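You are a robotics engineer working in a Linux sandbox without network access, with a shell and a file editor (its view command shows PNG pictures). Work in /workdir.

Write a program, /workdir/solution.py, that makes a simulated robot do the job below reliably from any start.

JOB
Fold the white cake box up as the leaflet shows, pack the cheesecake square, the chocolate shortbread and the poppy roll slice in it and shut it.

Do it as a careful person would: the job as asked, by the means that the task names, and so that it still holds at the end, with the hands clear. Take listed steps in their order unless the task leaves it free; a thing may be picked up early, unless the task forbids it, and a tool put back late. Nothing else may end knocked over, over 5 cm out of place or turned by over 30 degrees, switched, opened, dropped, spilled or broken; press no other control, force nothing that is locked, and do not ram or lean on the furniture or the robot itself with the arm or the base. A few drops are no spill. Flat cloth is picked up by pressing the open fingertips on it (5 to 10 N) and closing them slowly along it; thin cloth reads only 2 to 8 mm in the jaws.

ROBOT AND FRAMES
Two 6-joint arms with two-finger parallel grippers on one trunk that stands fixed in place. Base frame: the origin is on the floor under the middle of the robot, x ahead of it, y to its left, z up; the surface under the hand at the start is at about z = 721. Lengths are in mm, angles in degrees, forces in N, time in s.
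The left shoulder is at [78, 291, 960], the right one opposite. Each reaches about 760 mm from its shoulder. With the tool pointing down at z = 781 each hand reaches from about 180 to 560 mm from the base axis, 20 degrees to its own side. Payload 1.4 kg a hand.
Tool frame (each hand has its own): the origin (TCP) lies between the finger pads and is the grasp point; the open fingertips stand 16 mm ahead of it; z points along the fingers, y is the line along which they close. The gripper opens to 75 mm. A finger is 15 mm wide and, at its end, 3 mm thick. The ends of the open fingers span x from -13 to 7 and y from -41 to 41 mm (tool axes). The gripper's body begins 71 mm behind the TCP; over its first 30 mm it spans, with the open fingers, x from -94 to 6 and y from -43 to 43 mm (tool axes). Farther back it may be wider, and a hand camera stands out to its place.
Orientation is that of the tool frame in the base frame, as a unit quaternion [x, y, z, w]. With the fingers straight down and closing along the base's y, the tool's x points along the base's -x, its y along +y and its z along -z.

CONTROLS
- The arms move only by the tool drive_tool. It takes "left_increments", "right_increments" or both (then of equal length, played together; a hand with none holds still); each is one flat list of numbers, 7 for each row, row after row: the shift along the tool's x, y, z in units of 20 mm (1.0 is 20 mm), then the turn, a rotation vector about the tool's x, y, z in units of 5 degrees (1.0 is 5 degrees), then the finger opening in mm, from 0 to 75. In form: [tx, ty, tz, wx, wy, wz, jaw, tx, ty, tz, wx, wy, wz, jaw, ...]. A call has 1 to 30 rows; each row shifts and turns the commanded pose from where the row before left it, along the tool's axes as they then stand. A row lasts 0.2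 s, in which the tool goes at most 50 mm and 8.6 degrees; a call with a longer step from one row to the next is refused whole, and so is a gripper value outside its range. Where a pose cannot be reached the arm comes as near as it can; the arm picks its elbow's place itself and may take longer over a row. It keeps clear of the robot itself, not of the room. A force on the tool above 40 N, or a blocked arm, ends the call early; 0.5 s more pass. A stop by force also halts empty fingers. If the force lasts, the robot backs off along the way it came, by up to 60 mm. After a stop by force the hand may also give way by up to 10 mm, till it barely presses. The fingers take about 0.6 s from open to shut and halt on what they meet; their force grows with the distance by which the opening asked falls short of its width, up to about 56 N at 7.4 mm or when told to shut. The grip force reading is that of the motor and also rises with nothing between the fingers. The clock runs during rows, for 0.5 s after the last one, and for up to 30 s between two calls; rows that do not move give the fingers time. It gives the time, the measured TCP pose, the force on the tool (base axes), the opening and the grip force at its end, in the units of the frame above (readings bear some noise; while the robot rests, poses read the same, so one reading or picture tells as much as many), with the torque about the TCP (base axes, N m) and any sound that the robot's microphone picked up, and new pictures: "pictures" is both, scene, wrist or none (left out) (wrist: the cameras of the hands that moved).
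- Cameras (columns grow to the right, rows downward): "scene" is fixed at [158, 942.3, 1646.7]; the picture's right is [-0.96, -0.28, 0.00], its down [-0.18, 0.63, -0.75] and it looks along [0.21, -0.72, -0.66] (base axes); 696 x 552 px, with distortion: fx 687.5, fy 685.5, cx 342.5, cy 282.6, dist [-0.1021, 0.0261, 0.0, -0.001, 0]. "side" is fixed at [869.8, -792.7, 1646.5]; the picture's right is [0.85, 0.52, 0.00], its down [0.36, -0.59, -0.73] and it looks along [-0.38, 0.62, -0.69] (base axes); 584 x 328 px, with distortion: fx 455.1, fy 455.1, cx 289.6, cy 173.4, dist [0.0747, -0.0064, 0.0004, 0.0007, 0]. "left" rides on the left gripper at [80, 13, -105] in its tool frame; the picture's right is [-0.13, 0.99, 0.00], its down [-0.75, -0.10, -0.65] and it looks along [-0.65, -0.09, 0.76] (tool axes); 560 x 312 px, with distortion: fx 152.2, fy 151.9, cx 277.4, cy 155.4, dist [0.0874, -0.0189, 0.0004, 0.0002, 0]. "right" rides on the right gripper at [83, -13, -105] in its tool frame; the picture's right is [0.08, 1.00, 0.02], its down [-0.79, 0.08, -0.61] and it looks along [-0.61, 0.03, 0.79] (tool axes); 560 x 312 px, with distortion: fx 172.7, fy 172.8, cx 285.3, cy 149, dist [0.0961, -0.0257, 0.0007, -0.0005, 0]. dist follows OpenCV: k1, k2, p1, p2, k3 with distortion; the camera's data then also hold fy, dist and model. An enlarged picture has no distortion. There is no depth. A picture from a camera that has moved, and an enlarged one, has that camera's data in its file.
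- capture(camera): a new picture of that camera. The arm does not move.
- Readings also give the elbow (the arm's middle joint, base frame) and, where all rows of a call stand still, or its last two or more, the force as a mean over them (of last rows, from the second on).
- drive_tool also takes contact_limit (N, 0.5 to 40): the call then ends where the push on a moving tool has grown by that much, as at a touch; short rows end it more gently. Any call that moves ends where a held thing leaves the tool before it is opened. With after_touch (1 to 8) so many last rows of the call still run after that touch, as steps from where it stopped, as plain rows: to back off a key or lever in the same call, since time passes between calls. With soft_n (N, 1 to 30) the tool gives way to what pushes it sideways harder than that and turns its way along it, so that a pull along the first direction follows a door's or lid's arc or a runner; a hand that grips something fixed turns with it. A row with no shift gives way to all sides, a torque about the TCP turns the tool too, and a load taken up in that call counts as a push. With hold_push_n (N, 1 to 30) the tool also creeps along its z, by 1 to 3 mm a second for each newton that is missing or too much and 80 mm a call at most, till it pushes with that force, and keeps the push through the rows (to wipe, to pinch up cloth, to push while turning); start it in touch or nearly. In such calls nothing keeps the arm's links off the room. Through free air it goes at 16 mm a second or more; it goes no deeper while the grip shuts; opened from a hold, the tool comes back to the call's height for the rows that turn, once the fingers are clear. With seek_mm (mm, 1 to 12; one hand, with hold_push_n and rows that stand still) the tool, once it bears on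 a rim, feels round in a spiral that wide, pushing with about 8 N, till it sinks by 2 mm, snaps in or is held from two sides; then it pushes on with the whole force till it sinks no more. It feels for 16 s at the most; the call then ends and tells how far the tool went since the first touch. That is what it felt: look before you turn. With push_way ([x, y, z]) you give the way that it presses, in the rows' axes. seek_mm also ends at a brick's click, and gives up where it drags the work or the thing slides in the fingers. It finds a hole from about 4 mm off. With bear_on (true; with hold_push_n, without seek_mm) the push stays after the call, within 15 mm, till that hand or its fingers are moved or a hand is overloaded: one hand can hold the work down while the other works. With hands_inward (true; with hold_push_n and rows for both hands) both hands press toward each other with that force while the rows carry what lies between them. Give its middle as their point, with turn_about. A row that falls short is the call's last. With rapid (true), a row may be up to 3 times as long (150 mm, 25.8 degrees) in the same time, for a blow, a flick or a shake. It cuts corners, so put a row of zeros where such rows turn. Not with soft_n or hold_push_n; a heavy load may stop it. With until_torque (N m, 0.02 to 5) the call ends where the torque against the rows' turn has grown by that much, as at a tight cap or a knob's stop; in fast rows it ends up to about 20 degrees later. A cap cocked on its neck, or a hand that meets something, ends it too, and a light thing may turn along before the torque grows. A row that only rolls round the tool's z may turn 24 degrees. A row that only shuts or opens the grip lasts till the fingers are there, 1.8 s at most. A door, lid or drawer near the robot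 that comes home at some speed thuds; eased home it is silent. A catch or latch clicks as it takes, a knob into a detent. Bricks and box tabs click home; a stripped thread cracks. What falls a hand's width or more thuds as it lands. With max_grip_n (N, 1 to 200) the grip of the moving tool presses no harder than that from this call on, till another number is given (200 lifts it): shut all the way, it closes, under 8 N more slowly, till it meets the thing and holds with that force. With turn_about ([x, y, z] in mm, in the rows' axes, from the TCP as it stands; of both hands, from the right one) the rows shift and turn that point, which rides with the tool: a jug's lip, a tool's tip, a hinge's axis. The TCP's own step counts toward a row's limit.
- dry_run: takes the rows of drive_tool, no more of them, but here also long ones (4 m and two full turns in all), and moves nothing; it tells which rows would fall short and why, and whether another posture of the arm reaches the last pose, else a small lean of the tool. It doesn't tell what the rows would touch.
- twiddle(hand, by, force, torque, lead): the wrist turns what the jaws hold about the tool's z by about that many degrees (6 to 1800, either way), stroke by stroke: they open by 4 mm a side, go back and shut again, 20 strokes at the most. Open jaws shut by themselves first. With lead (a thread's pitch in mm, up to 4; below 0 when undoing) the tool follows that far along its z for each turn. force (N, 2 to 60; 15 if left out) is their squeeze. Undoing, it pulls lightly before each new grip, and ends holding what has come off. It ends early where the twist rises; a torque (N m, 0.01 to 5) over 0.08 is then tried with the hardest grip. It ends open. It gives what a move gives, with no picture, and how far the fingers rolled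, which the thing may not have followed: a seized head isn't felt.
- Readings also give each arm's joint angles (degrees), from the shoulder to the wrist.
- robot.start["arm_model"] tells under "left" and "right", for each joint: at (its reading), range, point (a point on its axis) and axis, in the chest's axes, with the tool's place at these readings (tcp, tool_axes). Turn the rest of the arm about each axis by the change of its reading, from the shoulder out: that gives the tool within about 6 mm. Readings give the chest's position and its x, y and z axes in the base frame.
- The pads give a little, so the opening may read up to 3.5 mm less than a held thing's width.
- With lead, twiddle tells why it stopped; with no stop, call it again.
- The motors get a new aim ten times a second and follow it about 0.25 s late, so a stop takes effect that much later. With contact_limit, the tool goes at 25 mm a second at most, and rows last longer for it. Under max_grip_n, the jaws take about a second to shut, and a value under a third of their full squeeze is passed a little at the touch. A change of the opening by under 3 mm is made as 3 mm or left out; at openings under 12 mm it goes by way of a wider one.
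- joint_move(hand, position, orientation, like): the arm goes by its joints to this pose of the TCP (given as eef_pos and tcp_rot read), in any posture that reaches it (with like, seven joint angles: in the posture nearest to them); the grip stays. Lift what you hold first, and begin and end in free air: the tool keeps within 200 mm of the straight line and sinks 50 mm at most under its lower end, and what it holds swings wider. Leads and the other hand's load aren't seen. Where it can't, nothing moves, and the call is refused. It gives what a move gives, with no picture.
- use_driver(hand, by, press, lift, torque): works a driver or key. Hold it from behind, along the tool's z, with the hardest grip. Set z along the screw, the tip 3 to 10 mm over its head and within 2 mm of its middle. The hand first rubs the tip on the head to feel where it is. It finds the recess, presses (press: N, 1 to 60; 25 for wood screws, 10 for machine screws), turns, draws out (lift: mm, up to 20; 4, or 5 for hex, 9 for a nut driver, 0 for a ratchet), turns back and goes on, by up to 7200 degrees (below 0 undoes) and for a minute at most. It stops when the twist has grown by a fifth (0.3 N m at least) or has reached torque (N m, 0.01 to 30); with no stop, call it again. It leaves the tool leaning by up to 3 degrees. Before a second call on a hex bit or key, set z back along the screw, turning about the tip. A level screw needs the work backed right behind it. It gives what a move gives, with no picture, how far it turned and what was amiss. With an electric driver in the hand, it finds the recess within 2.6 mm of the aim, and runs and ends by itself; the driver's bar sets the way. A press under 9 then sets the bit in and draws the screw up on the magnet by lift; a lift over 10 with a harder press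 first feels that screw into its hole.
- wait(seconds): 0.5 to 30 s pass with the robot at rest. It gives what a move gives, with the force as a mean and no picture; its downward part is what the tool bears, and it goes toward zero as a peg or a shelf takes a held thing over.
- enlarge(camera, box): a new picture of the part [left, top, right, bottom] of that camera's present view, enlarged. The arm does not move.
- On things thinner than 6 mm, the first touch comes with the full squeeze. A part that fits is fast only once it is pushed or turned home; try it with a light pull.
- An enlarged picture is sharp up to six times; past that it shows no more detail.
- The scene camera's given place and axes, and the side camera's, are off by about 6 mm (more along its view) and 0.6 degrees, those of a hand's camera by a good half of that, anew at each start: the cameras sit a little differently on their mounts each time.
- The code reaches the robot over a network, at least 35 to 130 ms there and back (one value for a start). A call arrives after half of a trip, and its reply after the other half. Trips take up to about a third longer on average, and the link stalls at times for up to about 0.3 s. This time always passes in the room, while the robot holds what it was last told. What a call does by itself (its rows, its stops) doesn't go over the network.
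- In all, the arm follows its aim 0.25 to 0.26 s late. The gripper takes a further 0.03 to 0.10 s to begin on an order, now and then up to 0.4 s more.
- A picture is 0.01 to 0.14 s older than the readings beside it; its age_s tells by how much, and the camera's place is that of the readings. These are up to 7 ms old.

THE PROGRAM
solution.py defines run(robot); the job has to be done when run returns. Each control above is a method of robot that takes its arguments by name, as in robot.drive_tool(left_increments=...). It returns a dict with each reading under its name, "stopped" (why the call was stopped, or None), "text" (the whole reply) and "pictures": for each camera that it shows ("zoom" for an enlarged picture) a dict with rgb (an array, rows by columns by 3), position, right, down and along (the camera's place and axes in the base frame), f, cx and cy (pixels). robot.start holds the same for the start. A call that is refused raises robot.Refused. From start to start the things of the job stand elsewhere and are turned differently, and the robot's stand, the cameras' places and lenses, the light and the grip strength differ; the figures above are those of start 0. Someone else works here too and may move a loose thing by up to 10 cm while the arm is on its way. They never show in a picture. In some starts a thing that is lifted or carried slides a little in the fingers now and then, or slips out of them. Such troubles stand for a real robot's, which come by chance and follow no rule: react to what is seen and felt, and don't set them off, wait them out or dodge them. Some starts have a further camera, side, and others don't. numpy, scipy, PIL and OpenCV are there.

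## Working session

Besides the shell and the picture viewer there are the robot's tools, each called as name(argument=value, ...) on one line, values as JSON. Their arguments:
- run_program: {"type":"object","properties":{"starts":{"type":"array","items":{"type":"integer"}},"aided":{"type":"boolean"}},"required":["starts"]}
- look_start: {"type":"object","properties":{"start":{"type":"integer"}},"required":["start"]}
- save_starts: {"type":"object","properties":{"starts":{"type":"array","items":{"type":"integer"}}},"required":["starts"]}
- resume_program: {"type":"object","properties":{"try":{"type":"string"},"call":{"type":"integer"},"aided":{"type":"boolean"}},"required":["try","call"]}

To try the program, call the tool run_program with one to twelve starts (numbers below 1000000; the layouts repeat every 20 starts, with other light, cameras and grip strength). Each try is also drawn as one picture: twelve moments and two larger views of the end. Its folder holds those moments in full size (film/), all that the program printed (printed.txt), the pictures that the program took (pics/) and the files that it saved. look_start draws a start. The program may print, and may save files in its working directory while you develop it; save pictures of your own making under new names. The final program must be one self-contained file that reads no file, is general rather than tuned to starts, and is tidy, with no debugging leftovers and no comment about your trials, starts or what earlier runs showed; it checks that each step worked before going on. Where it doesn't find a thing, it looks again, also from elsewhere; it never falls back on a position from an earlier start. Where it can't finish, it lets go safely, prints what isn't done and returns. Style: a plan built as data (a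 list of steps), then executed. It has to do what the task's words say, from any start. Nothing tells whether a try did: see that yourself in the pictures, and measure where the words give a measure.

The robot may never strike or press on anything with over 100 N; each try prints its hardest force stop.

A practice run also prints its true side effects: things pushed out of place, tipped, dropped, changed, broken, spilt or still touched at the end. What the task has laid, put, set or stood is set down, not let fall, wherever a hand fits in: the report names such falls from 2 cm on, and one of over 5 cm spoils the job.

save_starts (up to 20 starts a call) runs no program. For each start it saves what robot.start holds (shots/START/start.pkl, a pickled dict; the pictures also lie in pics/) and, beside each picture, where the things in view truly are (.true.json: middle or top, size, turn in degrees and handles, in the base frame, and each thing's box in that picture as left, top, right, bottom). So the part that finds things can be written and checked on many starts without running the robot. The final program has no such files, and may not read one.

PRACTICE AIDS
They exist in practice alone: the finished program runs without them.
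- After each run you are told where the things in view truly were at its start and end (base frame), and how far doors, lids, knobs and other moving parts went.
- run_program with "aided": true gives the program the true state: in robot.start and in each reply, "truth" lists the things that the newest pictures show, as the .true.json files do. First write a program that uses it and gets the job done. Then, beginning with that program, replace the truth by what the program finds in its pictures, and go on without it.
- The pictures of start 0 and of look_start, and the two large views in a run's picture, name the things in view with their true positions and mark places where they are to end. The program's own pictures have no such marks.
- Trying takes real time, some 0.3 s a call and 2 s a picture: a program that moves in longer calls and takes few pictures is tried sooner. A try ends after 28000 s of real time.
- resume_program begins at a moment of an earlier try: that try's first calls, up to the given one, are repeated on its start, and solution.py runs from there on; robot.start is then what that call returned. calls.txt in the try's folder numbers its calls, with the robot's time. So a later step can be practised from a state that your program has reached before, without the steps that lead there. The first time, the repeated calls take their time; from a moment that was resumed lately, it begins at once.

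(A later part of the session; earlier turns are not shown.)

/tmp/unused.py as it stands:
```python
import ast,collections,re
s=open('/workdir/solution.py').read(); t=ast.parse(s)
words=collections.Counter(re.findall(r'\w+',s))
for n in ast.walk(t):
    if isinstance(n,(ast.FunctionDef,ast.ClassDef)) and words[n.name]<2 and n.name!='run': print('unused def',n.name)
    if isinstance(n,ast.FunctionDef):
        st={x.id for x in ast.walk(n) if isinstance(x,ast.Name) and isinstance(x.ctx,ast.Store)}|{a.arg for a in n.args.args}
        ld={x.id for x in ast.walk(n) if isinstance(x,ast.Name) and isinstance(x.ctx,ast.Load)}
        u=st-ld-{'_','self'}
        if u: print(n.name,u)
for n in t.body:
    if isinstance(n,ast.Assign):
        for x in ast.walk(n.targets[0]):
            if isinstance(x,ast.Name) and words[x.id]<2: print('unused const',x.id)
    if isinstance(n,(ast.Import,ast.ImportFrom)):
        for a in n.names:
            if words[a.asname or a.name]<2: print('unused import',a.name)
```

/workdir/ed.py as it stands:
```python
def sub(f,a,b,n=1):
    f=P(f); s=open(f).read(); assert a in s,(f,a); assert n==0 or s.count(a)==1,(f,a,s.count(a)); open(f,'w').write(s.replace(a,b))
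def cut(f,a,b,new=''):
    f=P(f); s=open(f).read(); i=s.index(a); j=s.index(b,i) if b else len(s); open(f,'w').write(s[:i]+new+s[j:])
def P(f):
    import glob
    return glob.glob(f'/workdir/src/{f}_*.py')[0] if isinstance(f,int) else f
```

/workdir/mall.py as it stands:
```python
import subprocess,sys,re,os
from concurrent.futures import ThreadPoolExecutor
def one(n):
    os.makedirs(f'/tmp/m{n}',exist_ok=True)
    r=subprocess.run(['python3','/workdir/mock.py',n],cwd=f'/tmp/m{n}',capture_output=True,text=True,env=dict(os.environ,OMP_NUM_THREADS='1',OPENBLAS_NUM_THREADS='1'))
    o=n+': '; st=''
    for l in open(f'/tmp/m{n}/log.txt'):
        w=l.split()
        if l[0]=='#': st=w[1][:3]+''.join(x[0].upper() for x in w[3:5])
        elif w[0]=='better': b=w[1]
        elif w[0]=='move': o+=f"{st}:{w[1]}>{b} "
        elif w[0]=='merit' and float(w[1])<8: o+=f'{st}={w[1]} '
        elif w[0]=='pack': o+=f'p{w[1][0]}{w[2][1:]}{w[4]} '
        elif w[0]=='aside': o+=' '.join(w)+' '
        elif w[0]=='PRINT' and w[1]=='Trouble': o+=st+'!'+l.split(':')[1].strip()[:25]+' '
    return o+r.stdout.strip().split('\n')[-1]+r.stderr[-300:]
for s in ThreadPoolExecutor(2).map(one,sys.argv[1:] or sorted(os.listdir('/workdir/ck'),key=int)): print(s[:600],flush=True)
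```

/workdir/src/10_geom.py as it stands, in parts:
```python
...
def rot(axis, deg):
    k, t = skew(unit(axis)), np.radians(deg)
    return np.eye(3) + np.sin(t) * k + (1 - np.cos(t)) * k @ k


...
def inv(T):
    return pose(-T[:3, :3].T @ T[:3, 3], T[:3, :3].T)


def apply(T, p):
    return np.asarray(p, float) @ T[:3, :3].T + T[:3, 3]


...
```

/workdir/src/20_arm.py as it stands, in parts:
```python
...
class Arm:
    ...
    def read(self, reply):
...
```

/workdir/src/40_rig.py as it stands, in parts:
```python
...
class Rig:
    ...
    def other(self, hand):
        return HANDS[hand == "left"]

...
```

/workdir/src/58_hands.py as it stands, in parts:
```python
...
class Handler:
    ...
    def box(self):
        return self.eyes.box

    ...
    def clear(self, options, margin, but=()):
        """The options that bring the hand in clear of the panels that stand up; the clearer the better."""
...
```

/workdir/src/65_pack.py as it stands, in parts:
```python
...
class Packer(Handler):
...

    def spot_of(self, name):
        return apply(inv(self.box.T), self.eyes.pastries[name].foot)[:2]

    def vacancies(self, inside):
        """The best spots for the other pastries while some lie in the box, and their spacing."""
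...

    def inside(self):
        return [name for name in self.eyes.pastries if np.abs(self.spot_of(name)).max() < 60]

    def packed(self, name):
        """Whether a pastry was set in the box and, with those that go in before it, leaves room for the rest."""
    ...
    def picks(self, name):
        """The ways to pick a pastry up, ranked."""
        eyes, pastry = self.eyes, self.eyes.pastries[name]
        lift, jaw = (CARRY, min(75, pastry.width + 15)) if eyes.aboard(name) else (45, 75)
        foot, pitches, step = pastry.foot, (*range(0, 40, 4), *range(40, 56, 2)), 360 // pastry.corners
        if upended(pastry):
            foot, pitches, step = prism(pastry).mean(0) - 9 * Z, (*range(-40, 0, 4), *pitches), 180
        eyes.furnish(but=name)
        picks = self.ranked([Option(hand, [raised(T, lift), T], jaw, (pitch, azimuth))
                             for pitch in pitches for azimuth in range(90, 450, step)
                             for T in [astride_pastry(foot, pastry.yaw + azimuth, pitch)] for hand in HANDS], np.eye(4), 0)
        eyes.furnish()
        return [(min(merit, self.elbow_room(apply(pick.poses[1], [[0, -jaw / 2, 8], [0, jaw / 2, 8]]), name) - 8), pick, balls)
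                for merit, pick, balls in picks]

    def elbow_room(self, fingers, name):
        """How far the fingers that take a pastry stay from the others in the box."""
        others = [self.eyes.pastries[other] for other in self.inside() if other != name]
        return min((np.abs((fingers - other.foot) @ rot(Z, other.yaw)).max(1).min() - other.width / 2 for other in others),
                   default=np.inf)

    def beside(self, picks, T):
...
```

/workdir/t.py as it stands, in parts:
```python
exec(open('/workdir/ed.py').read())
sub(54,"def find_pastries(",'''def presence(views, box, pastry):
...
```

View /workdir/runs/104_start190/film.png

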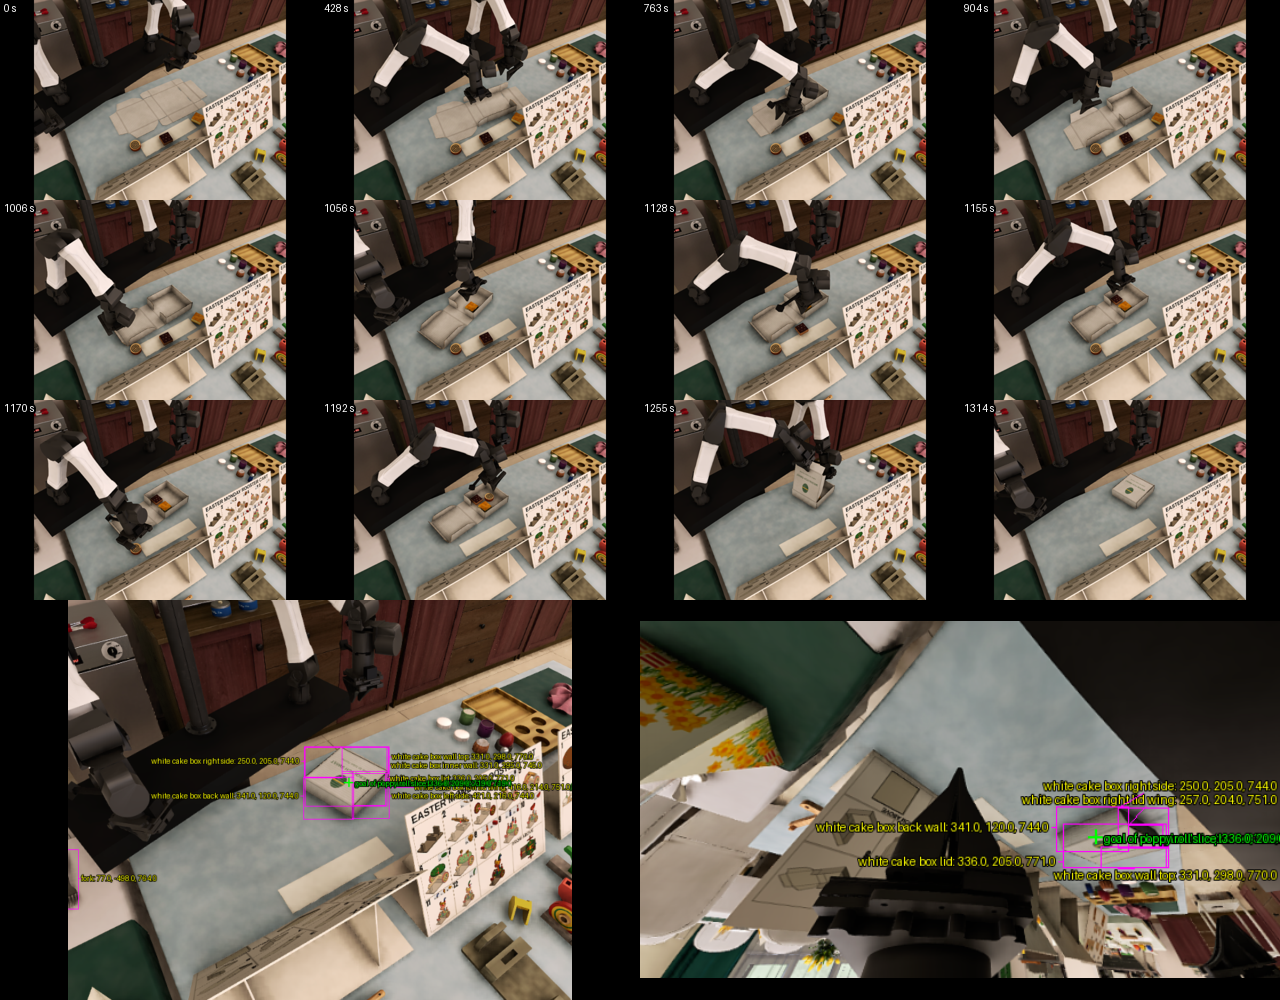

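```bash
cd /workdir && grep -n -A45 "#714 r" runs/104_start216/log.txt | cut -c1-200; cat src/58_hands.py
```

```text
573:    #714 r[2 36 11] e[2 1 3] w47.0 g4 pop[5 -4 -7]t0 popp[-0,28,11]  
574-    #715 r[4 37 12] e[4 2 4] w65.9 choc[-35,-33,10]  
575-    #716 r[-2 35 93] e[-2 0 -2] w65.9 popp[-2,28,11]  
576-  look#719 choc[-35,-33,10] popp[-2,28,11] |[-5.8  5.9 -0.1]
577-  look#722 |[-5.9  5.7 -0.1]
578-#722 shut the lid cpu49
579-    #723 r[-86 -46 74] e[-0 2 1] w44.0  
580-  look#726 |[-3.5 -1.2  0.1]lid-4
581-    #727 r[-83 -43 24] e[3 4 6] w44.0 chee[38,-31,11] choc[-35,-33,8]  
582-    #728 r[-79 -42 23] e[7 6 5] w1.1 g58 cho[13 24 -2]t87 box[310,3,721]y30t0 sN=89 lid=4 wN=98 chee[34,-31,12] choc[-66,-31,29] popp[-5,27,11]  
583-    #729 r[-17 39 24] e[-1 2 6] w1.0 g58 cho[19 21 -3]t85 box[341,89,721]y16t0 sN=90 chee[35,-31,11] choc[-65,-31,29] popp[-6,28,11]  
584-    #730 r[-88 -46 24] e[-2 2 6] w1.0 g58 cho[20 21 -3]t85  
585-    #731 r[-83 -46 19] e[3 2 1] w44.0 chee[35,-31,12] choc[-25,-32,10] popp[-4,28,11]  
586-    #732 r[-86 -47 71] e[-0 0 -2] w44.0  
587-move 3.0 [331.  86.  15.]
588-  look#735 box[341,89,721]y16t0 lid=4 wN=98 chee[35,-31,12] choc[-25,-32,10] popp[-4,28,11] |[-4.6  1.6  0.1]
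589-merit 10.5
590-chosen [('right', (180, 0)), ('left', ('near wing', -30, -0.55, -1)), ('left', ('front wall', -15, -0.55, 1)), ('left', (180, 15)), ('left', (180, 30))]
591-    #736 r[-174 -394 188] e[3 0 -1] w44.0  
592-    #737 l[-71 -213 72] e[-3 5 1] w44.5  
593-    #738 r[1 -356 85] e[1 -1 -0] w0.0 g44  
594-  look#741 |[-2.6  0.3  0.2]
595-    #742 l[-80 -216 18] e[0 2 -0] w44.5  
596-    #743 l[-80 -216 17] e[-1 2 -0] w1.1 g58 box[337,90,721]y17t0 wN=102 chee[36,-32,12] choc[-23,-33,10] popp[-3,28,11]  
597-    #744 l[-83 -200 56] e[-5 2 -6] w1.0 g59 box[335,93,721]y16t0 bw=14 lid=10 chee[37,-32,12]  
598-    #745 r[0 -284 59] e[0 -2 -3] w0.0 g45  
599-    #746 l[-84 -200 56] e[-5 3 -6] w1.0 g58  
600-    #747 l[-84 -200 57] e[-4 3 -6] w44.0 bw=12 wN=99 chee[36,-31,12] choc[-23,-32,10]  
601-    #748 l[-73 -184 107] e[-4 -0 -6] w44.0 choc[-24,-32,10]  
602-    #749 l[48 90 71] e[0 0 -2] w44.0 box[335,94,721]y16t0 chee[36,-32,12] choc[-24,-33,10]  
603-    #750 l[48 90 16] e[0 1 -2] w44.0 chee[36,-31,12]  
604-    #751 l[47 92 15] e[-1 3 -3] w5.6 g58 box[336,91,721]y16t0 wt=89 iw=92 lid=11 choc[-24,-32,10] popp[-3,29,11]  
605-    #752 l[46 92 15] e[-1 3 -3] w5.6 g58 bw=13  
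606-    #753 r[2 -63 202] e[2 -1 1] w0.0 g44 bw=86 lid=17  
607-  look#757 box[336,91,721]y16t0 wt=89 iw=92 bw=86 lid=17 wN=99 chee[36,-31,12] choc[-24,-32,10] popp[-3,29,11] |[-2.5  0.5  0.4]
608-    #758 l[51 89 15] e[-1 3 -3] w5.6 g58  
609-    #759 l[51 89 15] e[-1 3 -3] w43.5 wt=88 iw=91  
610-    #760 l[50 89 69] e[-2 3 -4] w43.5  
611-  look#763 wt=88 iw=91 |
612-    #764 l[-7 97 22] e[-2 2 -1] w0.0 g43 lid=16  
613-    #765 r[2 -23 80] e[2 2 1] w0.0 g45 bw=90 lid=72 wN=98  
614-    #766 l[-7 77 156] e[-2 3 -2] w0.0 g43  
615-    #767 l[-8 72 100] e[-3 2 0] w56.6  
616-    #768 r[-1 -91 40] e[-1 1 -0] w0.0 g45 lid=69  
617-    #769 l[-8 61 98] e[-3 5 -2] w30.0 bw=87 lid=75 fl=112 chee[36,-30,12] popp[-4,29,11]  
618-    #770 l[-9 66 77] e[-4 4 0] w29.8 beF=90 beN=90 lid=82 fl=111  


# ---------------------------------------------------------------- handling the box

HEEL = -6.                                          # tool x of the fingertip's blunt corner
SCANT, AMPLE, PLENTY = 3., 8., 12.                  # merits: degrees or millimetres to spare
HANDY = vec(370, 0, 0), vec(0, -130, 0)             # the handiest place, and the box's point for it

# A way to do something; the hand comes in by the first pose. Its merit counts only up to a ceiling,
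# and it may meet only the first few poses of the other hand.
Option = namedtuple("Option", "hand poses jaw detail ceiling meets", defaults=[PLENTY, None])


class Handler:
    """Chooses hands and postures, holds the box and moves it to where the work can be done."""

    def __init__(self, rig, eyes):
        self.rig, self.eyes = rig, eyes

    @property
    def box(self):
        return self.eyes.box

    def ranked(self, options, shift, least):
        """The options that can be carried out after a shift as (merit, option, balls), the best first."""
        room, found = self.rig.room, []
        for hand, arm in self.rig.arms.items():
            own = [(i, option) for i, option in enumerate(options) if option.hand == hand]
            if not own:
                continue
            size = max(len(option.poses) for _, option in own)
            q, spare = arm.ik(shift @ np.array([np.resize(option.poses, (size, 4, 4)) for _, option in own]))
            reached = np.flatnonzero(spare.min(1) > least)
            p, r = arm.balls(q[reached], own[0][1].jaw)
            over = p[..., 2] - r - room.table
            over[..., :FINGERS] = np.where(over < 4, room.depth[cells(p)], PLENTY)[..., :FINGERS]
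            free = np.minimum(np.minimum(over, 5 + (room.from_things(p) - r) / 2).min((1, 2)),
                              from_body(arm, q[reached], own[0][1].jaw).min(1))
            for k, merit, centres in zip(reached, np.minimum(free, spare[reached].min(1)), p):
                rank, option = own[k]
                blame = self.rig.shunned.count((hand, option.detail))
                found.append((min(merit, option.ceiling) - 2 * blame - 1e-4 * rank, option, (centres, r)))
        return sorted((f for f in found if f[0] > least), key=by_merit, reverse=True)

    def choose(self, lists, swept, origin, T, least):
        """The best merit with the box at T, and an option of each list for it.

        One hand does the first list's part and the other hand all the rest. The card sweeps some points."""
        rankings, best = [], (least, None)
        leeway = from_shelf(apply(T @ inv(origin), swept)).min(initial=PLENTY)
        for options in lists:
            rankings.append(leeway > least and self.ranked(options, T @ inv(origin), least))
            if not rankings[-1]:
                return best
        for merit, lead, (centres, r) in rankings[0][:25]:
            merit, chosen = min(merit, leeway), [lead]
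            for ranking in rankings[1:]:
                partner = best[0], None
                for worth, option, others in ranking:
                    if min(merit, worth) <= partner[0]:
                        break
                    if option.hand != lead.hand:
                        worth = min(merit, worth, 5 + (gap((centres[:option.meets], r), others) - ARM_GAP) / 2)
                        partner = max(partner, (worth, option), key=by_merit)
                merit = partner[0]
                chosen.append(partner[1])
            best = max(best, (merit, chosen), key=by_merit)
        return best

    def plan_view(self):
        """The points of the box in its own frame, with the lid also laid back."""
        return apply(inv(self.box.T), np.r_[self.box.cloud(), self.box.folded({"back wall": 0}).cloud()])

    def places(self):
        """Some free places for the box, the handiest first."""
        room, here, shape = self.rig.room, self.box.T, self.plan_view()
        inside = cv2.erode(np.uint8(footprint(apply(here, shape))), disc(2))
        rim = shape[inside[cells(apply(here, shape))] == 0][::2]
        steps = self.rig.random.normal(size=(4000, 3)) * np.linspace(.1, 1.3, 4000)[:, None]
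        yaw = heading(here[:3, 0])
        turns = spin(Z, np.radians(yaw - wrap(yaw, 180) + 14 * steps[:, 2]))
        spots = HANDY[0] + steps * (45, 75, 0) + here[2, 3] * Z - turns @ HANDY[1]

        def leeway_of(batch):
            points = rim @ np.swapaxes(turns[batch], 1, 2) + spots[batch, None]
            allowed = (from_shelf(points) > 5) & ((points[..., 0] > 135) | (room.depth[cells(points)] > 0))
            return room.from_things(points).min(1) * allowed.all(1) * (room.depth[cells(points.mean(1))] > 60)

        leeway = np.hstack([leeway_of(batch) for batch in np.split(np.arange(len(steps)), 20)])
        free = np.flatnonzero((leeway > 5) & (room.depth[cells(spots)] > 80))
        free = free[np.argsort((np.linalg.norm(steps, axis=1) - np.minimum(leeway, 25) / 30)[free])]
        return [pose(spots[k], turns[k]) for k in free[np.unique(np.int32(np.linspace(0, .99, 150) ** 2 * len(free)))[:len(free)]]]

    def path_to(self, place):
        """A path along the table on which the box pushes nothing, or None."""
        here, shape = self.box.T, self.plan_view()

        def touching(T):
            return (self.rig.room.from_things(apply(T, shape)) < 2).sum()

        for bow in (0, 20, 40):
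            path = [pose(-bow * np.sin(np.pi * s) * X) @ blend(here, place, s) for s in np.linspace(0, 1, 8)[1:]]
            if max(map(touching, path)) <= touching(here):
                return path

    def better(self, rate, least):
        """A move of the box to a place where rate(place, least) finds more room, or None."""
        move = None
        for enough in AMPLE + vec(3, 0, -1, -1, -2, -2, -3, -3):
            if move and least > enough or not move and least > enough + 1.5:
                break
            for place in self.places():
                worth, way = rate(place, least)
                path = way and self.path_to(place)
                mover = path and self.mover(path)
                if mover:
                    move, least = mover, worth
                    if worth > max(enough, AMPLE):
                        break
        note("better", least)
        return move

    def arrange(self, rate, moves=3):
        """Move the box till there is ample room for some work; gives what is chosen for it."""
        for moves_left in range(moves, -1, -1):
            merit, choice = rate(self.box.T, SCANT)
            move = merit < AMPLE and moves_left and self.better(rate, merit + 1.5 * bool(choice))
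            if not move:
                break
            move()
            note("move", merit, xyw(self.box)[[0, 1, 3]].round())
            self.eyes.look()
        if not choice:
            raise Crowded("there is no room for it")
        note("merit", merit)
        return choice

    def approach(self, chosen, origin):
        """Bring the hands to their first poses and look; gives the options for where the box then is."""
        rig, before = self.rig, self.box.T
        rig.chosen = [(option.hand, option.detail) for option in chosen]
        if len(chosen) == 1:
            rig.park(rig.other(chosen[0].hand))
        for hand, poses, jaw, *_ in chosen[1::-1]:
            rig.travel(hand, before @ inv(origin) @ poses[0], jaw)
        self.eyes.look()
        if (apart(before, self.box.T) > vec(15, 5)).any():
            raise Failure("the box has moved")
        return [option._replace(poses=self.box.T @ inv(origin) @ np.array(option.poses)) for option in chosen]

    def prepare(self, *lists, shapes=()):
        """Get box and hands ready for an option of each list, with room for the box to take some shapes."""
        origin, swept = self.box.T, np.vstack([np.zeros((0, 3)), *(shape.cloud() for shape in shapes)])
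        chosen = self.arrange(partial(self.choose, [list(options) for options in lists], swept, origin))
        note("chosen", [(o.hand, o.detail) for o in chosen])
        return self.approach(chosen, origin)

    def standing(self, box, but=()):
        """The points of the card that are off the table."""
        cloud = box.cloud([name for name in NAMES if name not in but])
        return np.r_[cloud[cloud[:, 2] > self.rig.room.table + 12], np.zeros((1, 3))]

    def clear(self, options, margin, but=()):
        """The options that bring the hand in clear of the panels that stand up; the clearer the better."""
        standing = cKDTree(self.standing(self.box, but))
        for option in options:
            p, r = hand_balls(np.array(option.poses[:3]), option.jaw)
            spare = (standing.query(p, distance_upper_bound=70)[0] - r).min() - margin
            if spare > 0:
                yield option._replace(ceiling=min(option.ceiling, AMPLE - 1 + spare / 2.5))

    def holds(self, spots, jaw=50, height=75, but=()):
        """Ways to press the open fingertips on one of some flat spots of the box."""
        return self.clear((Option(hand, [raised(T, height), T], jaw, (spot, azimuth, pitch))
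                           for spot, hand, pitch, azimuth in product(spots, HANDS, (-15, 0, -30, -45, 15), range(0, 360, 20))
                           for T in [self.box.T @ placed([*spot, CARD / 2], downward(azimuth, pitch),
                                                         (HEEL * np.sign(pitch), 0, 16))]), 8, but)

    def hold(self, option, force=12.):
        hand, (_, T, *_), *_ = option
        self.rig.move(hand, raised(T, 12), raised(T, 4), raised(T, -2))
        self.rig.move(hand, T, push=wrench(T, (TIP, -force * Z)))

    def let_go(self, option):
        T = self.rig.arms[option.hand].goal
        self.rig.move(option.hand, T)
        self.rig.move(option.hand, raised(T, 8), raised(T, 75))

    def edge_frame(self, name, along, way, pitch):
        """A frame (x outward, z up) on a crease that lies on the table, and a tool's turn across it.

        Along is the place on the panel's straight edge, from -1 to 1."""
        panel = PANELS[name]
        out = np.cross(Z, panel.axis)
        a, b = (p for p in panel.outline if (p - panel.hinge) @ out > width_of(name) - .1)
        spot = (a + b) / 2 + along * (b - a) / 2 - width_of(name) * out
        return self.box.T @ pose(spot, rot(Z, heading(out))), downward(90 * way, pitch)

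    def handles(self, names, leans, lift, places=(0, .55, -.55)):
        """Ways to take a standing wall from above, lift the box by it and lean it as given."""
        options = []
        for name, pitch, along, hand, way in product(names, (0, -15, 15, -30, -42), places, HANDS, (1, -1)):
            H, R = self.edge_frame(name, along, way, pitch)
            out = WALL * cosd(min(90, self.box.folds[name] + leans[0])) / 2
            frames = [H @ pose(np.zeros(3), rot(Y, lean)) for lean in leans]
            held = [F @ placed([0, 0, 18], R) for F in frames]
            coming = [frames[0] @ placed([out, 0, z], R) for z in (73, 18)]
            options.append(Option(hand, [*coming, *held, raised(held[0], lift)], 44, (name, pitch, along, way)))
        return self.clear(options, 0)

    def seize(self, option):
        hand, (_, first, T, *_), jaw, *_ = option
        self.rig.move(hand, first, step=14)
        self.rig.play({hand: [Way(blend(first, T, s), jaw * (1 - s)) for s in (.3, .6, 1, 1, 1)]})

    def release(self, option):
        hand, (above, first, *_), jaw, *_ = option
        T = self.rig.arms[hand].goal
        self.rig.move(hand, T)
        self.rig.play({hand: [Way(blend(T, first, s), jaw * s) for s in (.3, .6, 1, 1)]})
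        self.rig.move(hand, above)

    def mover(self, path):
        """A way to get the box along a path: by a wall if one stands, else under the fingertips."""
        walls = [name for name in ("front wall", "near side", "far side") if self.box.folds[name] > 80]
        if walls:
            options = self.handles(walls, [0], 3)
        else:
            options = self.holds([(0, y) for y in (-50, 0, -115, 50, -200)], 75)
        shifts = [T @ inv(self.box.T) for T in path[::-3]]
        found = self.ranked([o._replace(poses=[*o.poses, *(shift @ T for shift in shifts for T in o.poses)])
                             for o in options], np.eye(4), SCANT)
        return found and partial(self.carry if walls else self.slide, found[0][1], path)

    def slide(self, planned, path):
        option, = self.approach([planned], self.box.T)
        track = [T @ inv(self.box.T) @ option.poses[1] for T in path]
        self.hold(option, 7)
        self.rig.move(option.hand, *track, step=10, swing=2,
                      push=wrench(track[-1], (TIP, 2.5 * unit((track[-1] - track[-2])[:3, 3]) - 7 * Z)))
        self.eyes.believe(self.box.moved(path[-1]))
        self.let_go(option)

    def carry(self, planned, path):
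        option, = self.approach([planned], self.box.T)
        track = [T @ inv(self.box.T) @ option.poses for T in path]
        self.seize(option)
        self.rig.move(option.hand, *(poses[3] for poses in (option.poses, *track)), track[-1][2], step=10, swing=2)
        self.eyes.believe(self.box.moved(path[-1]))
        self.release(option._replace(poses=track[-1]))
```

```bash
cd /workdir && python3 - <<'E'
exec(open('/workdir/ed.py').read())
spot='''    def spot_of(self, name):
        return apply(inv(self.box.T), self.eyes.pastries[name].foot)[:2]

'''
ins='''    def inside(self):
        return [name for name in self.eyes.pastries if np.abs(self.spot_of(name)).max() < 60]

'''
sub(65,spot,''); sub(65,ins,'')
sub(65,'''        return [(min(merit, self.elbow_room(apply(pick.poses[1], [[0, -jaw / 2, 8], [0, jaw / 2, 8]]), name) - 8), pick, balls)
                for merit, pick, balls in picks]

    def elbow_room(self, fingers, name):
        """How far the fingers that take a pastry stay from the others in the box."""
        others = [self.eyes.pastries[other] for other in self.inside() if other != name]
        return min((np.abs((fingers - other.foot) @ rot(Z, other.yaw)).max(1).min() - other.width / 2 for other in others),
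                   default=np.inf)
''','''        return [(min(merit, self.elbow_room(pick.poses[1], jaw, name) - 8), pick, balls) for merit, pick, balls in picks]
''')
sub(58,'''    def ranked(self, options, shift, least):''',spot+ins+'''    def elbow_room(self, T, jaw, but=None):
        """How far the open fingers at a pose stay from the pastries in the box."""
        fingers = apply(T, [[0, -jaw / 2, 8], [0, jaw / 2, 8]])
        others = [self.eyes.pastries[name] for name in self.inside() if name != but]
        return min((np.abs((fingers - other.foot) @ rot(Z, other.yaw)).max(1).min() - other.width / 2 for other in others),
                   default=np.inf)

    def ranked(self, options, shift, least):''')
sub(58,'''        """Ways to take a standing wall from above, lift the box by it and lean it as given."""''',
'''        """Ways to take a standing wall from above, away from the pastries, lift the box by it and lean it as given."""''')
sub(58,'''(name, pitch, along, way)))
        return self.clear(options, 0)''','''(name, pitch, along, way)))
        return self.clear([o for o in options if self.elbow_room(o.poses[1], o.jaw) > 17] or options, 0)''')
E
grep -n "handles(" src/*.py | cut -c1-200
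./mk 'calls=1500' && timeout 560 python3 mall.py 2>&1 | tail -22 | sed -E 's/(pri|tur|rai|rol)[A-Z]+:[0-9.>]+ //g' | cut -c1-200
```

```text
src/58_hands.py:212:    def handles(self, names, leans, lift, places=(0, .55, -.55)):
src/58_hands.py:240:            options = self.handles(walls, [0], 3)
src/60_fold.py:170:             *self.handles(["front wall"] * int(end < 0), [0], 0)])
src/60_fold.py:208:                                  self.handles(("near side", "far side"), (3, -2), 35, (0, .45, -.45, .8, -.8)))
src/60_fold.py:294:        work, hold = self.prepare(lengthwise(ways, 0), self.handles(["front wall"], (0, 12), 42), shapes=self.box.legs(UPRIGHT)[0])
src/60_fold.py:313:        for grip in self.handles(["near wing", "far wing"], [-12], 0):
src/60_fold.py:359:        grips = [self.wing_lifts(), self.handles(["front wall"], [0], 0)] if lying else []
0: pl48,36 pl24,12 pr20,20 calls 364 sim 765 cpu 7
1: pl32,32 pr28,24 pr24,24 calls 376 sim 807 cpu 7
2: pl20,20 pl36,8 pl4,4 shuLC:3.0>9.0 calls 417 sim 851 cpu 20
3: pl28,28 pr12,12 pr28,28 calls 393 sim 846 cpu 10
4: aside poppy roll slice right [ 500. -480. 727.] pl42,36 pr24,24 pr28,28 calls 396 sim 831 cpu 10
5: pl28,28 pl28,12 pr50,40 shuLC:3.0>9.0 calls 426 sim 904 cpu 17
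6: pl20,20 pl24,24 pr24,24 calls 375 sim 794 cpu 7
7: pr16,16 pl20,20 pl28,28 calls 397 sim 842 cpu 9
8: pl36,36 pr12,12 pl48,40 calls 389 sim 834 cpu 9
9: pacCS:3.0>11.7 pr40,36 pr32,8 pl40,40 shuLC:6.5>9.0 calls 434 sim 893 cpu 36
10: pacCS:7.2>11.3 pl42,8 pacCS:3.0>11.4 pr40,28 pr36,36 shuLC:7.8>9.6 calls 422 sim 892 cpu 18
11: pl32,32 pl28,20 pr32,32 calls 388 sim 803 cpu 10
12: pl36,36 pl28,28 pr28,28 calls 378 sim 797 cpu 8
13: pr16,16 pacCS:6.2>11.9 pr36,8 pl40,40 calls 422 sim 883 cpu 15
14: pr4,4 pacCS:3.0>14.8 pr8,8 pl24,24 shuLC:6.7>9.8 calls 431 sim 905 cpu 18
15: pr24,24 pl16,16 pl40,40 shuLC:3.0>9.0 calls 395 sim 834 cpu 12
16: pl20,20 pl24,12 pl32,32 calls 370 sim 793 cpu 8
17: pacCS:3.0>11.4 pl46,36 pl36,12 pr32,32 calls 406 sim 861 cpu 12
18: pl36,36 pl20,16 pr24,24 calls 386 sim 799 cpu 9
19: pl24,24 pr36,20 pr28,28 calls 385 sim 825 cpu 9
```

```bash
cd /workdir && for r in runs/104_* runs/089_* runs/088_*; do echo "$r: $(grep -oE '(chee|choc|popp)\[-?[0-9]+,-?[0-9]+,-?[0-9]+\]' $r/log.txt 2>/dev/null | awk -F'[' '{a[$1]=$2} END{for(k in a) printf "%s[%s ", k, a[k]}') $(grep -E "^chosen.*front wall" $r/log.txt | tail -1 | grep -oE "'front wall'[^)]*")"; done | cut -c1-200
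```

```text
runs/104_start166: popp[-8,34,12] chee[35,-34,12] choc[-28,-33,12]  'front wall', -15, 0, 1
runs/104_start190: popp[-2,30,12] chee[35,-37,12] choc[-36,-35,12]  'front wall', -15, 0, 1
runs/104_start213: popp[-2,30,12] chee[38,-29,14] choc[-34,-34,12]  'front wall', -15, 0, 1
runs/104_start216: popp[-4,29,11] chee[36,-30,12] choc[-24,-32,10]  'front wall', -15, -0.55, 1
runs/104_start270: popp[-5,29,12] chee[34,-37,12] choc[-33,-35,12]  'front wall', -15, -0.55, 1
runs/104_start277: popp[-2,33,12] chee[33,-38,13] choc[-36,-39,12]  'front wall', -15, 0, 1
runs/104_start30: popp[-1,27,12] chee[46,-41,12] choc[-46,-36,12]  'front wall', -15, -0.55, 1
runs/089_start222: popp[-1,28,11] chee[34,-35,13] choc[-33,-38,10]  'front wall', -15, 0, 1
runs/089_start242: popp[3,29,11] chee[38,-33,13] choc[-34,-36,10]  'front wall', -15, 0, 1
runs/089_start254: popp[-5,40,11] chee[35,-31,13] choc[-34,-34,11]  'front wall', -15, 0, 1
runs/089_start264: popp[-2,28,12] chee[42,-37,12] choc[-28,-37,11]  'front wall', -15, 0, 1
runs/089_start265: popp[-6,29,12] chee[35,-33,13] choc[-34,-34,11]  'front wall', -15, 0, 1
runs/089_start269: popp[-1,31,12] chee[39,-37,12] choc[-38,-36,12]  'front wall', -15, -0.55, 1
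runs/089_start271: popp[-3,33,12] chee[36,-30,13] choc[-36,-30,12]  'front wall', -15, 0, 1
runs/089_start273: popp[-1,25,12] chee[39,-38,14] choc[-34,-38,12]  'front wall', -15, 0, 1
runs/089_start30: popp[-1,31,12] chee[43,-37,12] choc[-33,-36,12]  'front wall', -15, 0, 1
runs/088_start213: popp[-3,30,12] chee[37,-34,14] choc[-37,-33,12]  'front wall', -15, 0.55, 1
runs/088_start222: chee[32,-32,13]  'front wall', -15, -0.55, 1
runs/088_start233: popp[0,29,12] chee[37,-37,14] choc[-37,-39,12]  'front wall', -15, 0, 1
runs/088_start236: popp[-1,29,11] chee[38,-28,12] choc[-33,-35,10]  'front wall', -15, 0, 1
runs/088_start240: popp[-2,31,11] chee[37,-33,13] choc[-33,-33,12]  'front wall', -15, 0, 1
runs/088_start242:  
runs/088_start244: popp[-2,34,12] chee[37,-38,12] choc[-40,-31,11]  'front wall', -15, 0, 1
runs/088_start247: popp[-2,29,13] chee[41,-35,13] choc[-37,-34,12]  'front wall', -15, 0.55, 1
runs/088_start250: popp[-2,28,12] chee[41,-41,12] choc[-37,-35,12]  'front wall', -15, 0, 1
runs/088_start251: popp[-3,35,12] chee[37,-36,13] choc[-38,-35,12]  'front wall', -15, 0, 1
runs/088_start254: popp[-2,32,11] chee[34,-35,13] choc[-32,-39,11]  'front wall', -15, 0, 1
runs/088_start258: popp[-4,30,12] chee[34,-33,13] choc[-28,-35,10]  'front wall', -15, 0, 1
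```

```bash
cd /workdir && cp -r src old/src_105 && ./mkfinal && python3 /tmp/unused.py; grep -nE "truth|pickle|open\(|debug|TODO|start [0-9]|trial|print\(" solution.py | cut -c1-170; awk 'length>135' solution.py | wc -l; head -32 solution.py; cp solution.py old/solution_105.py
```

```text
2308 lines
173:    """Kinematics of one arm, with the errors between its readings and the truth."""
1036:def footprint(points):
1251:        depth, self.heights = chart_room(views, table, footprint(blank.cloud()))
1469:        inside = cv2.erode(np.uint8(footprint(apply(here, shape))), disc(2))
2290:            print(f"Trouble on trying to {step.title}: {failure}")
2302:        print("The box is folded, packed and shut.")
2305:        print(f"Stopped, since {failure}. Not done: " + "; ".join(dict.fromkeys(left)))
0
"""Fold a cake box from its flat blank, pack three pastries in it and shut it.

make_plan() lists the steps in the leaflet's order and run() carries them out. Where things lie and
how far each crease is folded is taken from the cameras after every step; a step that has not
worked is done again. Lengths are in millimetres, angles in degrees and forces in newtons.
"""
import re
from collections import namedtuple
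from contextlib import suppress
from copy import copy
from functools import partial
from itertools import combinations, product

import cv2
import numpy as np
from scipy.ndimage import map_coordinates
from scipy.spatial import cKDTree
from scipy.spatial.distance import cdist
from scipy.spatial.transform import Rotation

HANDS = ("left", "right")
X, Y, Z = np.eye(3)


# ---------------------------------------------------------------- geometry

def vec(*a):
    return np.array(a, float)


def unit(v):
    v = np.asarray(v, float)
```

run_program(starts=[280,281,282,283,284,285,286,287,288,289])

```text
start 280: the program ran to its end; ended at 1101 s after 736 calls; force stops 1, the hardest at 40 N; side effects: none; picture: runs/105_start280/film.png
truly, at the start (base frame, mm): white cake box middle [351.0, 98.0, 722.0], turned 177.0 degrees; cheesecake square middle [565.0, 124.0, 735.0], turned -146.0 degrees; white cake box inside top [351.0, 97.0, 723.0], turned 177.0 degrees; chocolate shortbread middle [541.0, -19.0, 734.0], turned 62.0 degrees; poppy roll slice middle [508.0, -118.0, 733.0], turned -67.0 degrees; white cake box lid middle [340.0, -129.0, 722.0], turned to 0.0 degrees (shut 90.0, open 0.0); white cake box back wall middle [345.0, -17.0, 722.0], turned to -0.0 degrees (shut 90.0, open 0.0); white cake box right lid wing middle [236.0, -128.0, 722.0], turned to 0.0 degrees (shut 90.0, open 0.0); white cake box right side middle [239.0, 104.0, 722.0], turned to 0.0 degrees (shut 90.0, open 0.0); white cake box right back ear middle [234.0, -11.0, 722.0], turned to 0.0 degrees (shut 90.0, open 0.0); white cake box front wall middle [357.0, 214.0, 722.0], turned to -0.0 degrees (shut 90.0, open 0.0); white cake box right front ear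 middle [245.0, 220.0, 722.0], turned to -0.0 degrees (shut 90.0, open 0.0); white cake box left lid wing middle [443.0, -138.0, 722.0], turned to 0.0 degrees (shut 90.0, open 0.0); white cake box wall top middle [358.0, 242.0, 722.0], turned to -0.0 degrees (shut 90.0, open 0.0); white cake box left back ear middle [457.0, -22.0, 722.0], turned to 0.0 degrees (shut 90.0, open 0.0); white cake box lid flap middle [334.0, -237.0, 722.0], turned to 0.0 degrees (shut 90.0, open 0.0)
truly, at the end (base frame, mm): white cake box middle [368.0, 128.0, 722.0], turned 178.0 degrees; cheesecake square middle [406.0, 92.0, 735.0], turned -93.0 degrees; white cake box inside top [368.0, 127.0, 723.0], turned 178.0 degrees; chocolate shortbread middle [334.0, 95.0, 734.0], turned 88.0 degrees; poppy roll slice middle [368.0, 157.0, 733.0], turned 8.0 degrees; white cake box right front ear middle [314.0, 217.0, 748.0], turned to 89.6 degrees (shut 90.0, open 0.0); white cake box wall top middle [370.0, 216.0, 774.0], turned to 87.8 degrees (shut 90.0, open 0.0); white cake box front wall middle [370.0, 218.0, 748.0], turned to 89.5 degrees (shut 90.0, open 0.0); white cake box inner wall middle [370.0, 213.0, 749.0], turned to 91.4 degrees (shut 90.0, open 0.0); white cake box lid flap middle [370.0, 209.0, 751.0], turned to 87.1 degrees (shut 90.0, open 0.0); fork middle [133.0, -510.0, 768.0], turned -11.0 degrees; white cake box right lid wing middle [289.0, 128.0, 753.0], turned to 99.0 degrees (shut 90.0, open 0.0); white cake box left front ear middle [427.0, 214.0, 748.0], turned to 89.6 degrees (shut 90.0, open 0.0); white cake box right side middle [282.0, 131.0, 748.0], turned to 90.9 degrees (shut 90.0, open 0.0); white cake box lid middle [368.0, 123.0, 774.0], turned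 to 92.7 degrees (shut 90.0, open 0.0); white cake box left lid wing middle [447.0, 124.0, 753.0], turned to 97.9 degrees (shut 90.0, open 0.0)
truly, parts that move: white cake box lid turns from 90 (shut) to 0 (open) degrees: 0 at the start, -3 to 92.7 on the way, 92.7 at the end; white cake box back wall turns from 90 (shut) to 0 (open) degrees: -0 at the start, -6.4 to 90.5 on the way, 87.7 at the end; white cake box right lid wing turns from 90 (shut) to 0 (open) degrees: 0 at the start, 0 to 169 on the way, 99 at the end; white cake box right side turns from 90 (shut) to 0 (open) degrees: 0 at the start, 0 to 148.6 on the way, 90.9 at the end; white cake box right back ear turns from 90 (shut) to 0 (open) degrees: 0 at the start, -18.1 to 158.3 on the way, 89.5 at the end; white cake box front wall turns from 90 (shut) to 0 (open) degrees: -0 at the start, -0 to 90.4 on the way, 89.5 at the end; white cake box right front ear turns from 90 (shut) to 0 (open) degrees: -0 at the start, -17.6 to 159.7 on the way, 89.6 at the end; white cake box left lid wing turns from 90 (shut) to 0 (open) degrees: 0 at the start, 0 to 166.8 on the way, 97.9 at the end
Trouble on trying to prise the far side off the table: stopped in row 2 (left hand): the force on the tool passed its limit at 40 N (the readings are from after the stop); the commanded pose is now the measured one
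The box is folded, packed and shut.

start 281: the program ran to its end; ended at 1080 s after 730 calls; force stops 0; side effects: none; picture: runs/105_start281/film.png
truly, at the start (base frame, mm): white cake box middle [369.0, -15.0, 712.0], turned -176.0 degrees; cheesecake square middle [559.0, 89.0, 725.0], turned -57.0 degrees; white cake box inside top [369.0, -16.0, 713.0], turned -176.0 degrees; chocolate shortbread middle [583.0, -20.0, 723.0], turned -81.0 degrees; poppy roll slice middle [581.0, -111.0, 723.0], turned -71.0 degrees; white cake box inner wall middle [358.0, 157.0, 712.0], turned to -0.0 degrees (shut 90.0, open 0.0); white cake box wall top middle [359.0, 129.0, 712.0], turned to -0.0 degrees (shut 90.0, open 0.0); white cake box front wall middle [361.0, 101.0, 712.0], turned to -0.0 degrees (shut 90.0, open 0.0); white cake box right front ear middle [250.0, 95.0, 712.0], turned to -0.0 degrees (shut 90.0, open 0.0); white cake box left front ear middle [473.0, 109.0, 712.0], turned to -0.0 degrees (shut 90.0, open 0.0); white cake box right back ear middle [264.0, -136.0, 712.0], turned to 0.0 degrees (shut 90.0, open 0.0); white cake box back wall middle [376.0, -130.0, 712.0], turned to -0.0 degrees (shut 90.0, open 0.0); white cake box right lid wing middle [280.0, -252.0, 712.0], turned to 0.0 degrees (shut 90.0, open 0.0); white cake box right side middle [257.0, -22.0, 712.0], turned to 0.0 degrees (shut 90.0, open 0.0); white cake box left side middle [480.0, -8.0, 712.0], turned to 0.0 degrees (shut 90.0, open 0.0); white cake box lid middle [383.0, -242.0, 712.0], turned to 0.0 degrees (shut 90.0, open 0.0)
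truly, at the end (base frame, mm): white cake box middle [329.0, 127.0, 712.0], turned -164.0 degrees; cheesecake square middle [375.0, 103.0, 725.0], turned -74.0 degrees; white cake box inside top [329.0, 126.0, 713.0], turned -164.0 degrees; chocolate shortbread middle [310.0, 84.0, 723.0], turned -73.0 degrees; poppy roll slice middle [319.0, 157.0, 723.0], turned -12.0 degrees; white cake box wall top middle [304.0, 211.0, 764.0], turned to 87.1 degrees (shut 90.0, open 0.0); white cake box front wall middle [303.0, 214.0, 738.0], turned to 89.5 degrees (shut 90.0, open 0.0); white cake box lid flap middle [306.0, 205.0, 744.0], turned to 88.0 degrees (shut 90.0, open 0.0); white cake box inner wall middle [305.0, 209.0, 739.0], turned to 92.1 degrees (shut 90.0, open 0.0); white cake box right front ear middle [249.0, 195.0, 738.0], turned to 89.6 degrees (shut 90.0, open 0.0); white cake box left front ear middle [358.0, 227.0, 737.0], turned to 89.6 degrees (shut 90.0, open 0.0); white cake box lid middle [331.0, 122.0, 765.0], turned to 91.8 degrees (shut 90.0, open 0.0); white cake box right lid wing middle [253.0, 103.0, 744.0], turned to 96.6 degrees (shut 90.0, open 0.0); white cake box right side middle [246.0, 103.0, 738.0], turned to 89.3 degrees (shut 90.0, open 0.0); white cake box left lid wing middle [406.0, 148.0, 744.0], turned to 97.7 degrees (shut 90.0, open 0.0); white cake box left side middle [411.0, 152.0, 738.0], turned to 90.5 degrees (shut 90.0, open 0.0)
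truly, parts that move: white cake box inner wall turns from 90 (shut) to 0 (open) degrees: -0 at the start, -0 to 108.2 on the way, 92.1 at the end; white cake box wall top turns from 90 (shut) to 0 (open) degrees: -0 at the start, -0 to 100.7 on the way, 87.1 at the end; white cake box front wall turns from 90 (shut) to 0 (open) degrees: -0 at the start, -0 to 90.4 on the way, 89.5 at the end; white cake box right front ear turns from 90 (shut) to 0 (open) degrees: -0 at the start, -20.3 to 159.9 on the way, 89.6 at the end; white cake box left front ear turns from 90 (shut) to 0 (open) degrees: -0 at the start, -27.5 to 159.7 on the way, 89.6 at the end; white cake box right back ear turns from 90 (shut) to 0 (open) degrees: 0 at the start, -20.8 to 160 on the way, 89.5 at the end; white cake box back wall turns from 90 (shut) to 0 (open) degrees: -0 at the start, -19.6 to 90.5 on the way, 87.7 at the end; white cake box right lid wing turns from 90 (shut) to 0 (open) degrees: 0 at the start, 0 to 165.5 on the way, 96.6 at the end
Trouble on trying to pack the chocolate shortbread: stopped in row 6 (right hand): the held thing left the tool; the commanded pose is now the measured one
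Trouble on trying to pack the chocolate shortbread: the chocolate shortbread has moved
The box is folded, packed and shut.

start 282: the program ran to its end; ended at 1156 s after 768 calls; force stops 0; side effects: none; picture: runs/105_start282/film.png
truly, at the start (base frame, mm): white cake box middle [308.0, 171.0, 714.0], turned -174.0 degrees; cheesecake square middle [480.0, 250.0, 727.0], turned 11.0 degrees; white cake box inside top [308.0, 169.0, 715.0], turned -174.0 degrees; chocolate shortbread middle [465.0, 411.0, 722.0], turned 90.0 degrees; poppy roll slice middle [507.0, 70.0, 725.0], turned -1.0 degrees; white cake box back wall middle [319.0, 55.0, 714.0], turned to -0.0 degrees (shut 90.0, open 0.0); white cake box right back ear middle [208.0, 45.0, 714.0], turned to 0.0 degrees (shut 90.0, open 0.0); white cake box lid middle [330.0, -56.0, 714.0], turned to 0.0 degrees (shut 90.0, open 0.0); white cake box right lid wing middle [228.0, -70.0, 714.0], turned to 0.0 degrees (shut 90.0, open 0.0); white cake box wall top middle [294.0, 314.0, 714.0], turned to -0.0 degrees (shut 90.0, open 0.0); white cake box front wall middle [297.0, 286.0, 714.0], turned to -0.0 degrees (shut 90.0, open 0.0); white cake box inner wall middle [291.0, 342.0, 714.0], turned to -0.0 degrees (shut 90.0, open 0.0); white cake box left front ear middle [408.0, 297.0, 714.0], turned to -0.0 degrees (shut 90.0, open 0.0); white cake box left back ear middle [430.0, 67.0, 714.0], turned to 0.0 degrees (shut 90.0, open 0.0); white cake box right front ear middle [185.0, 275.0, 714.0], turned to -0.0 degrees (shut 90.0, open 0.0); white cake box right side middle [196.0, 160.0, 714.0], turned to 0.0 degrees (shut 90.0, open 0.0)
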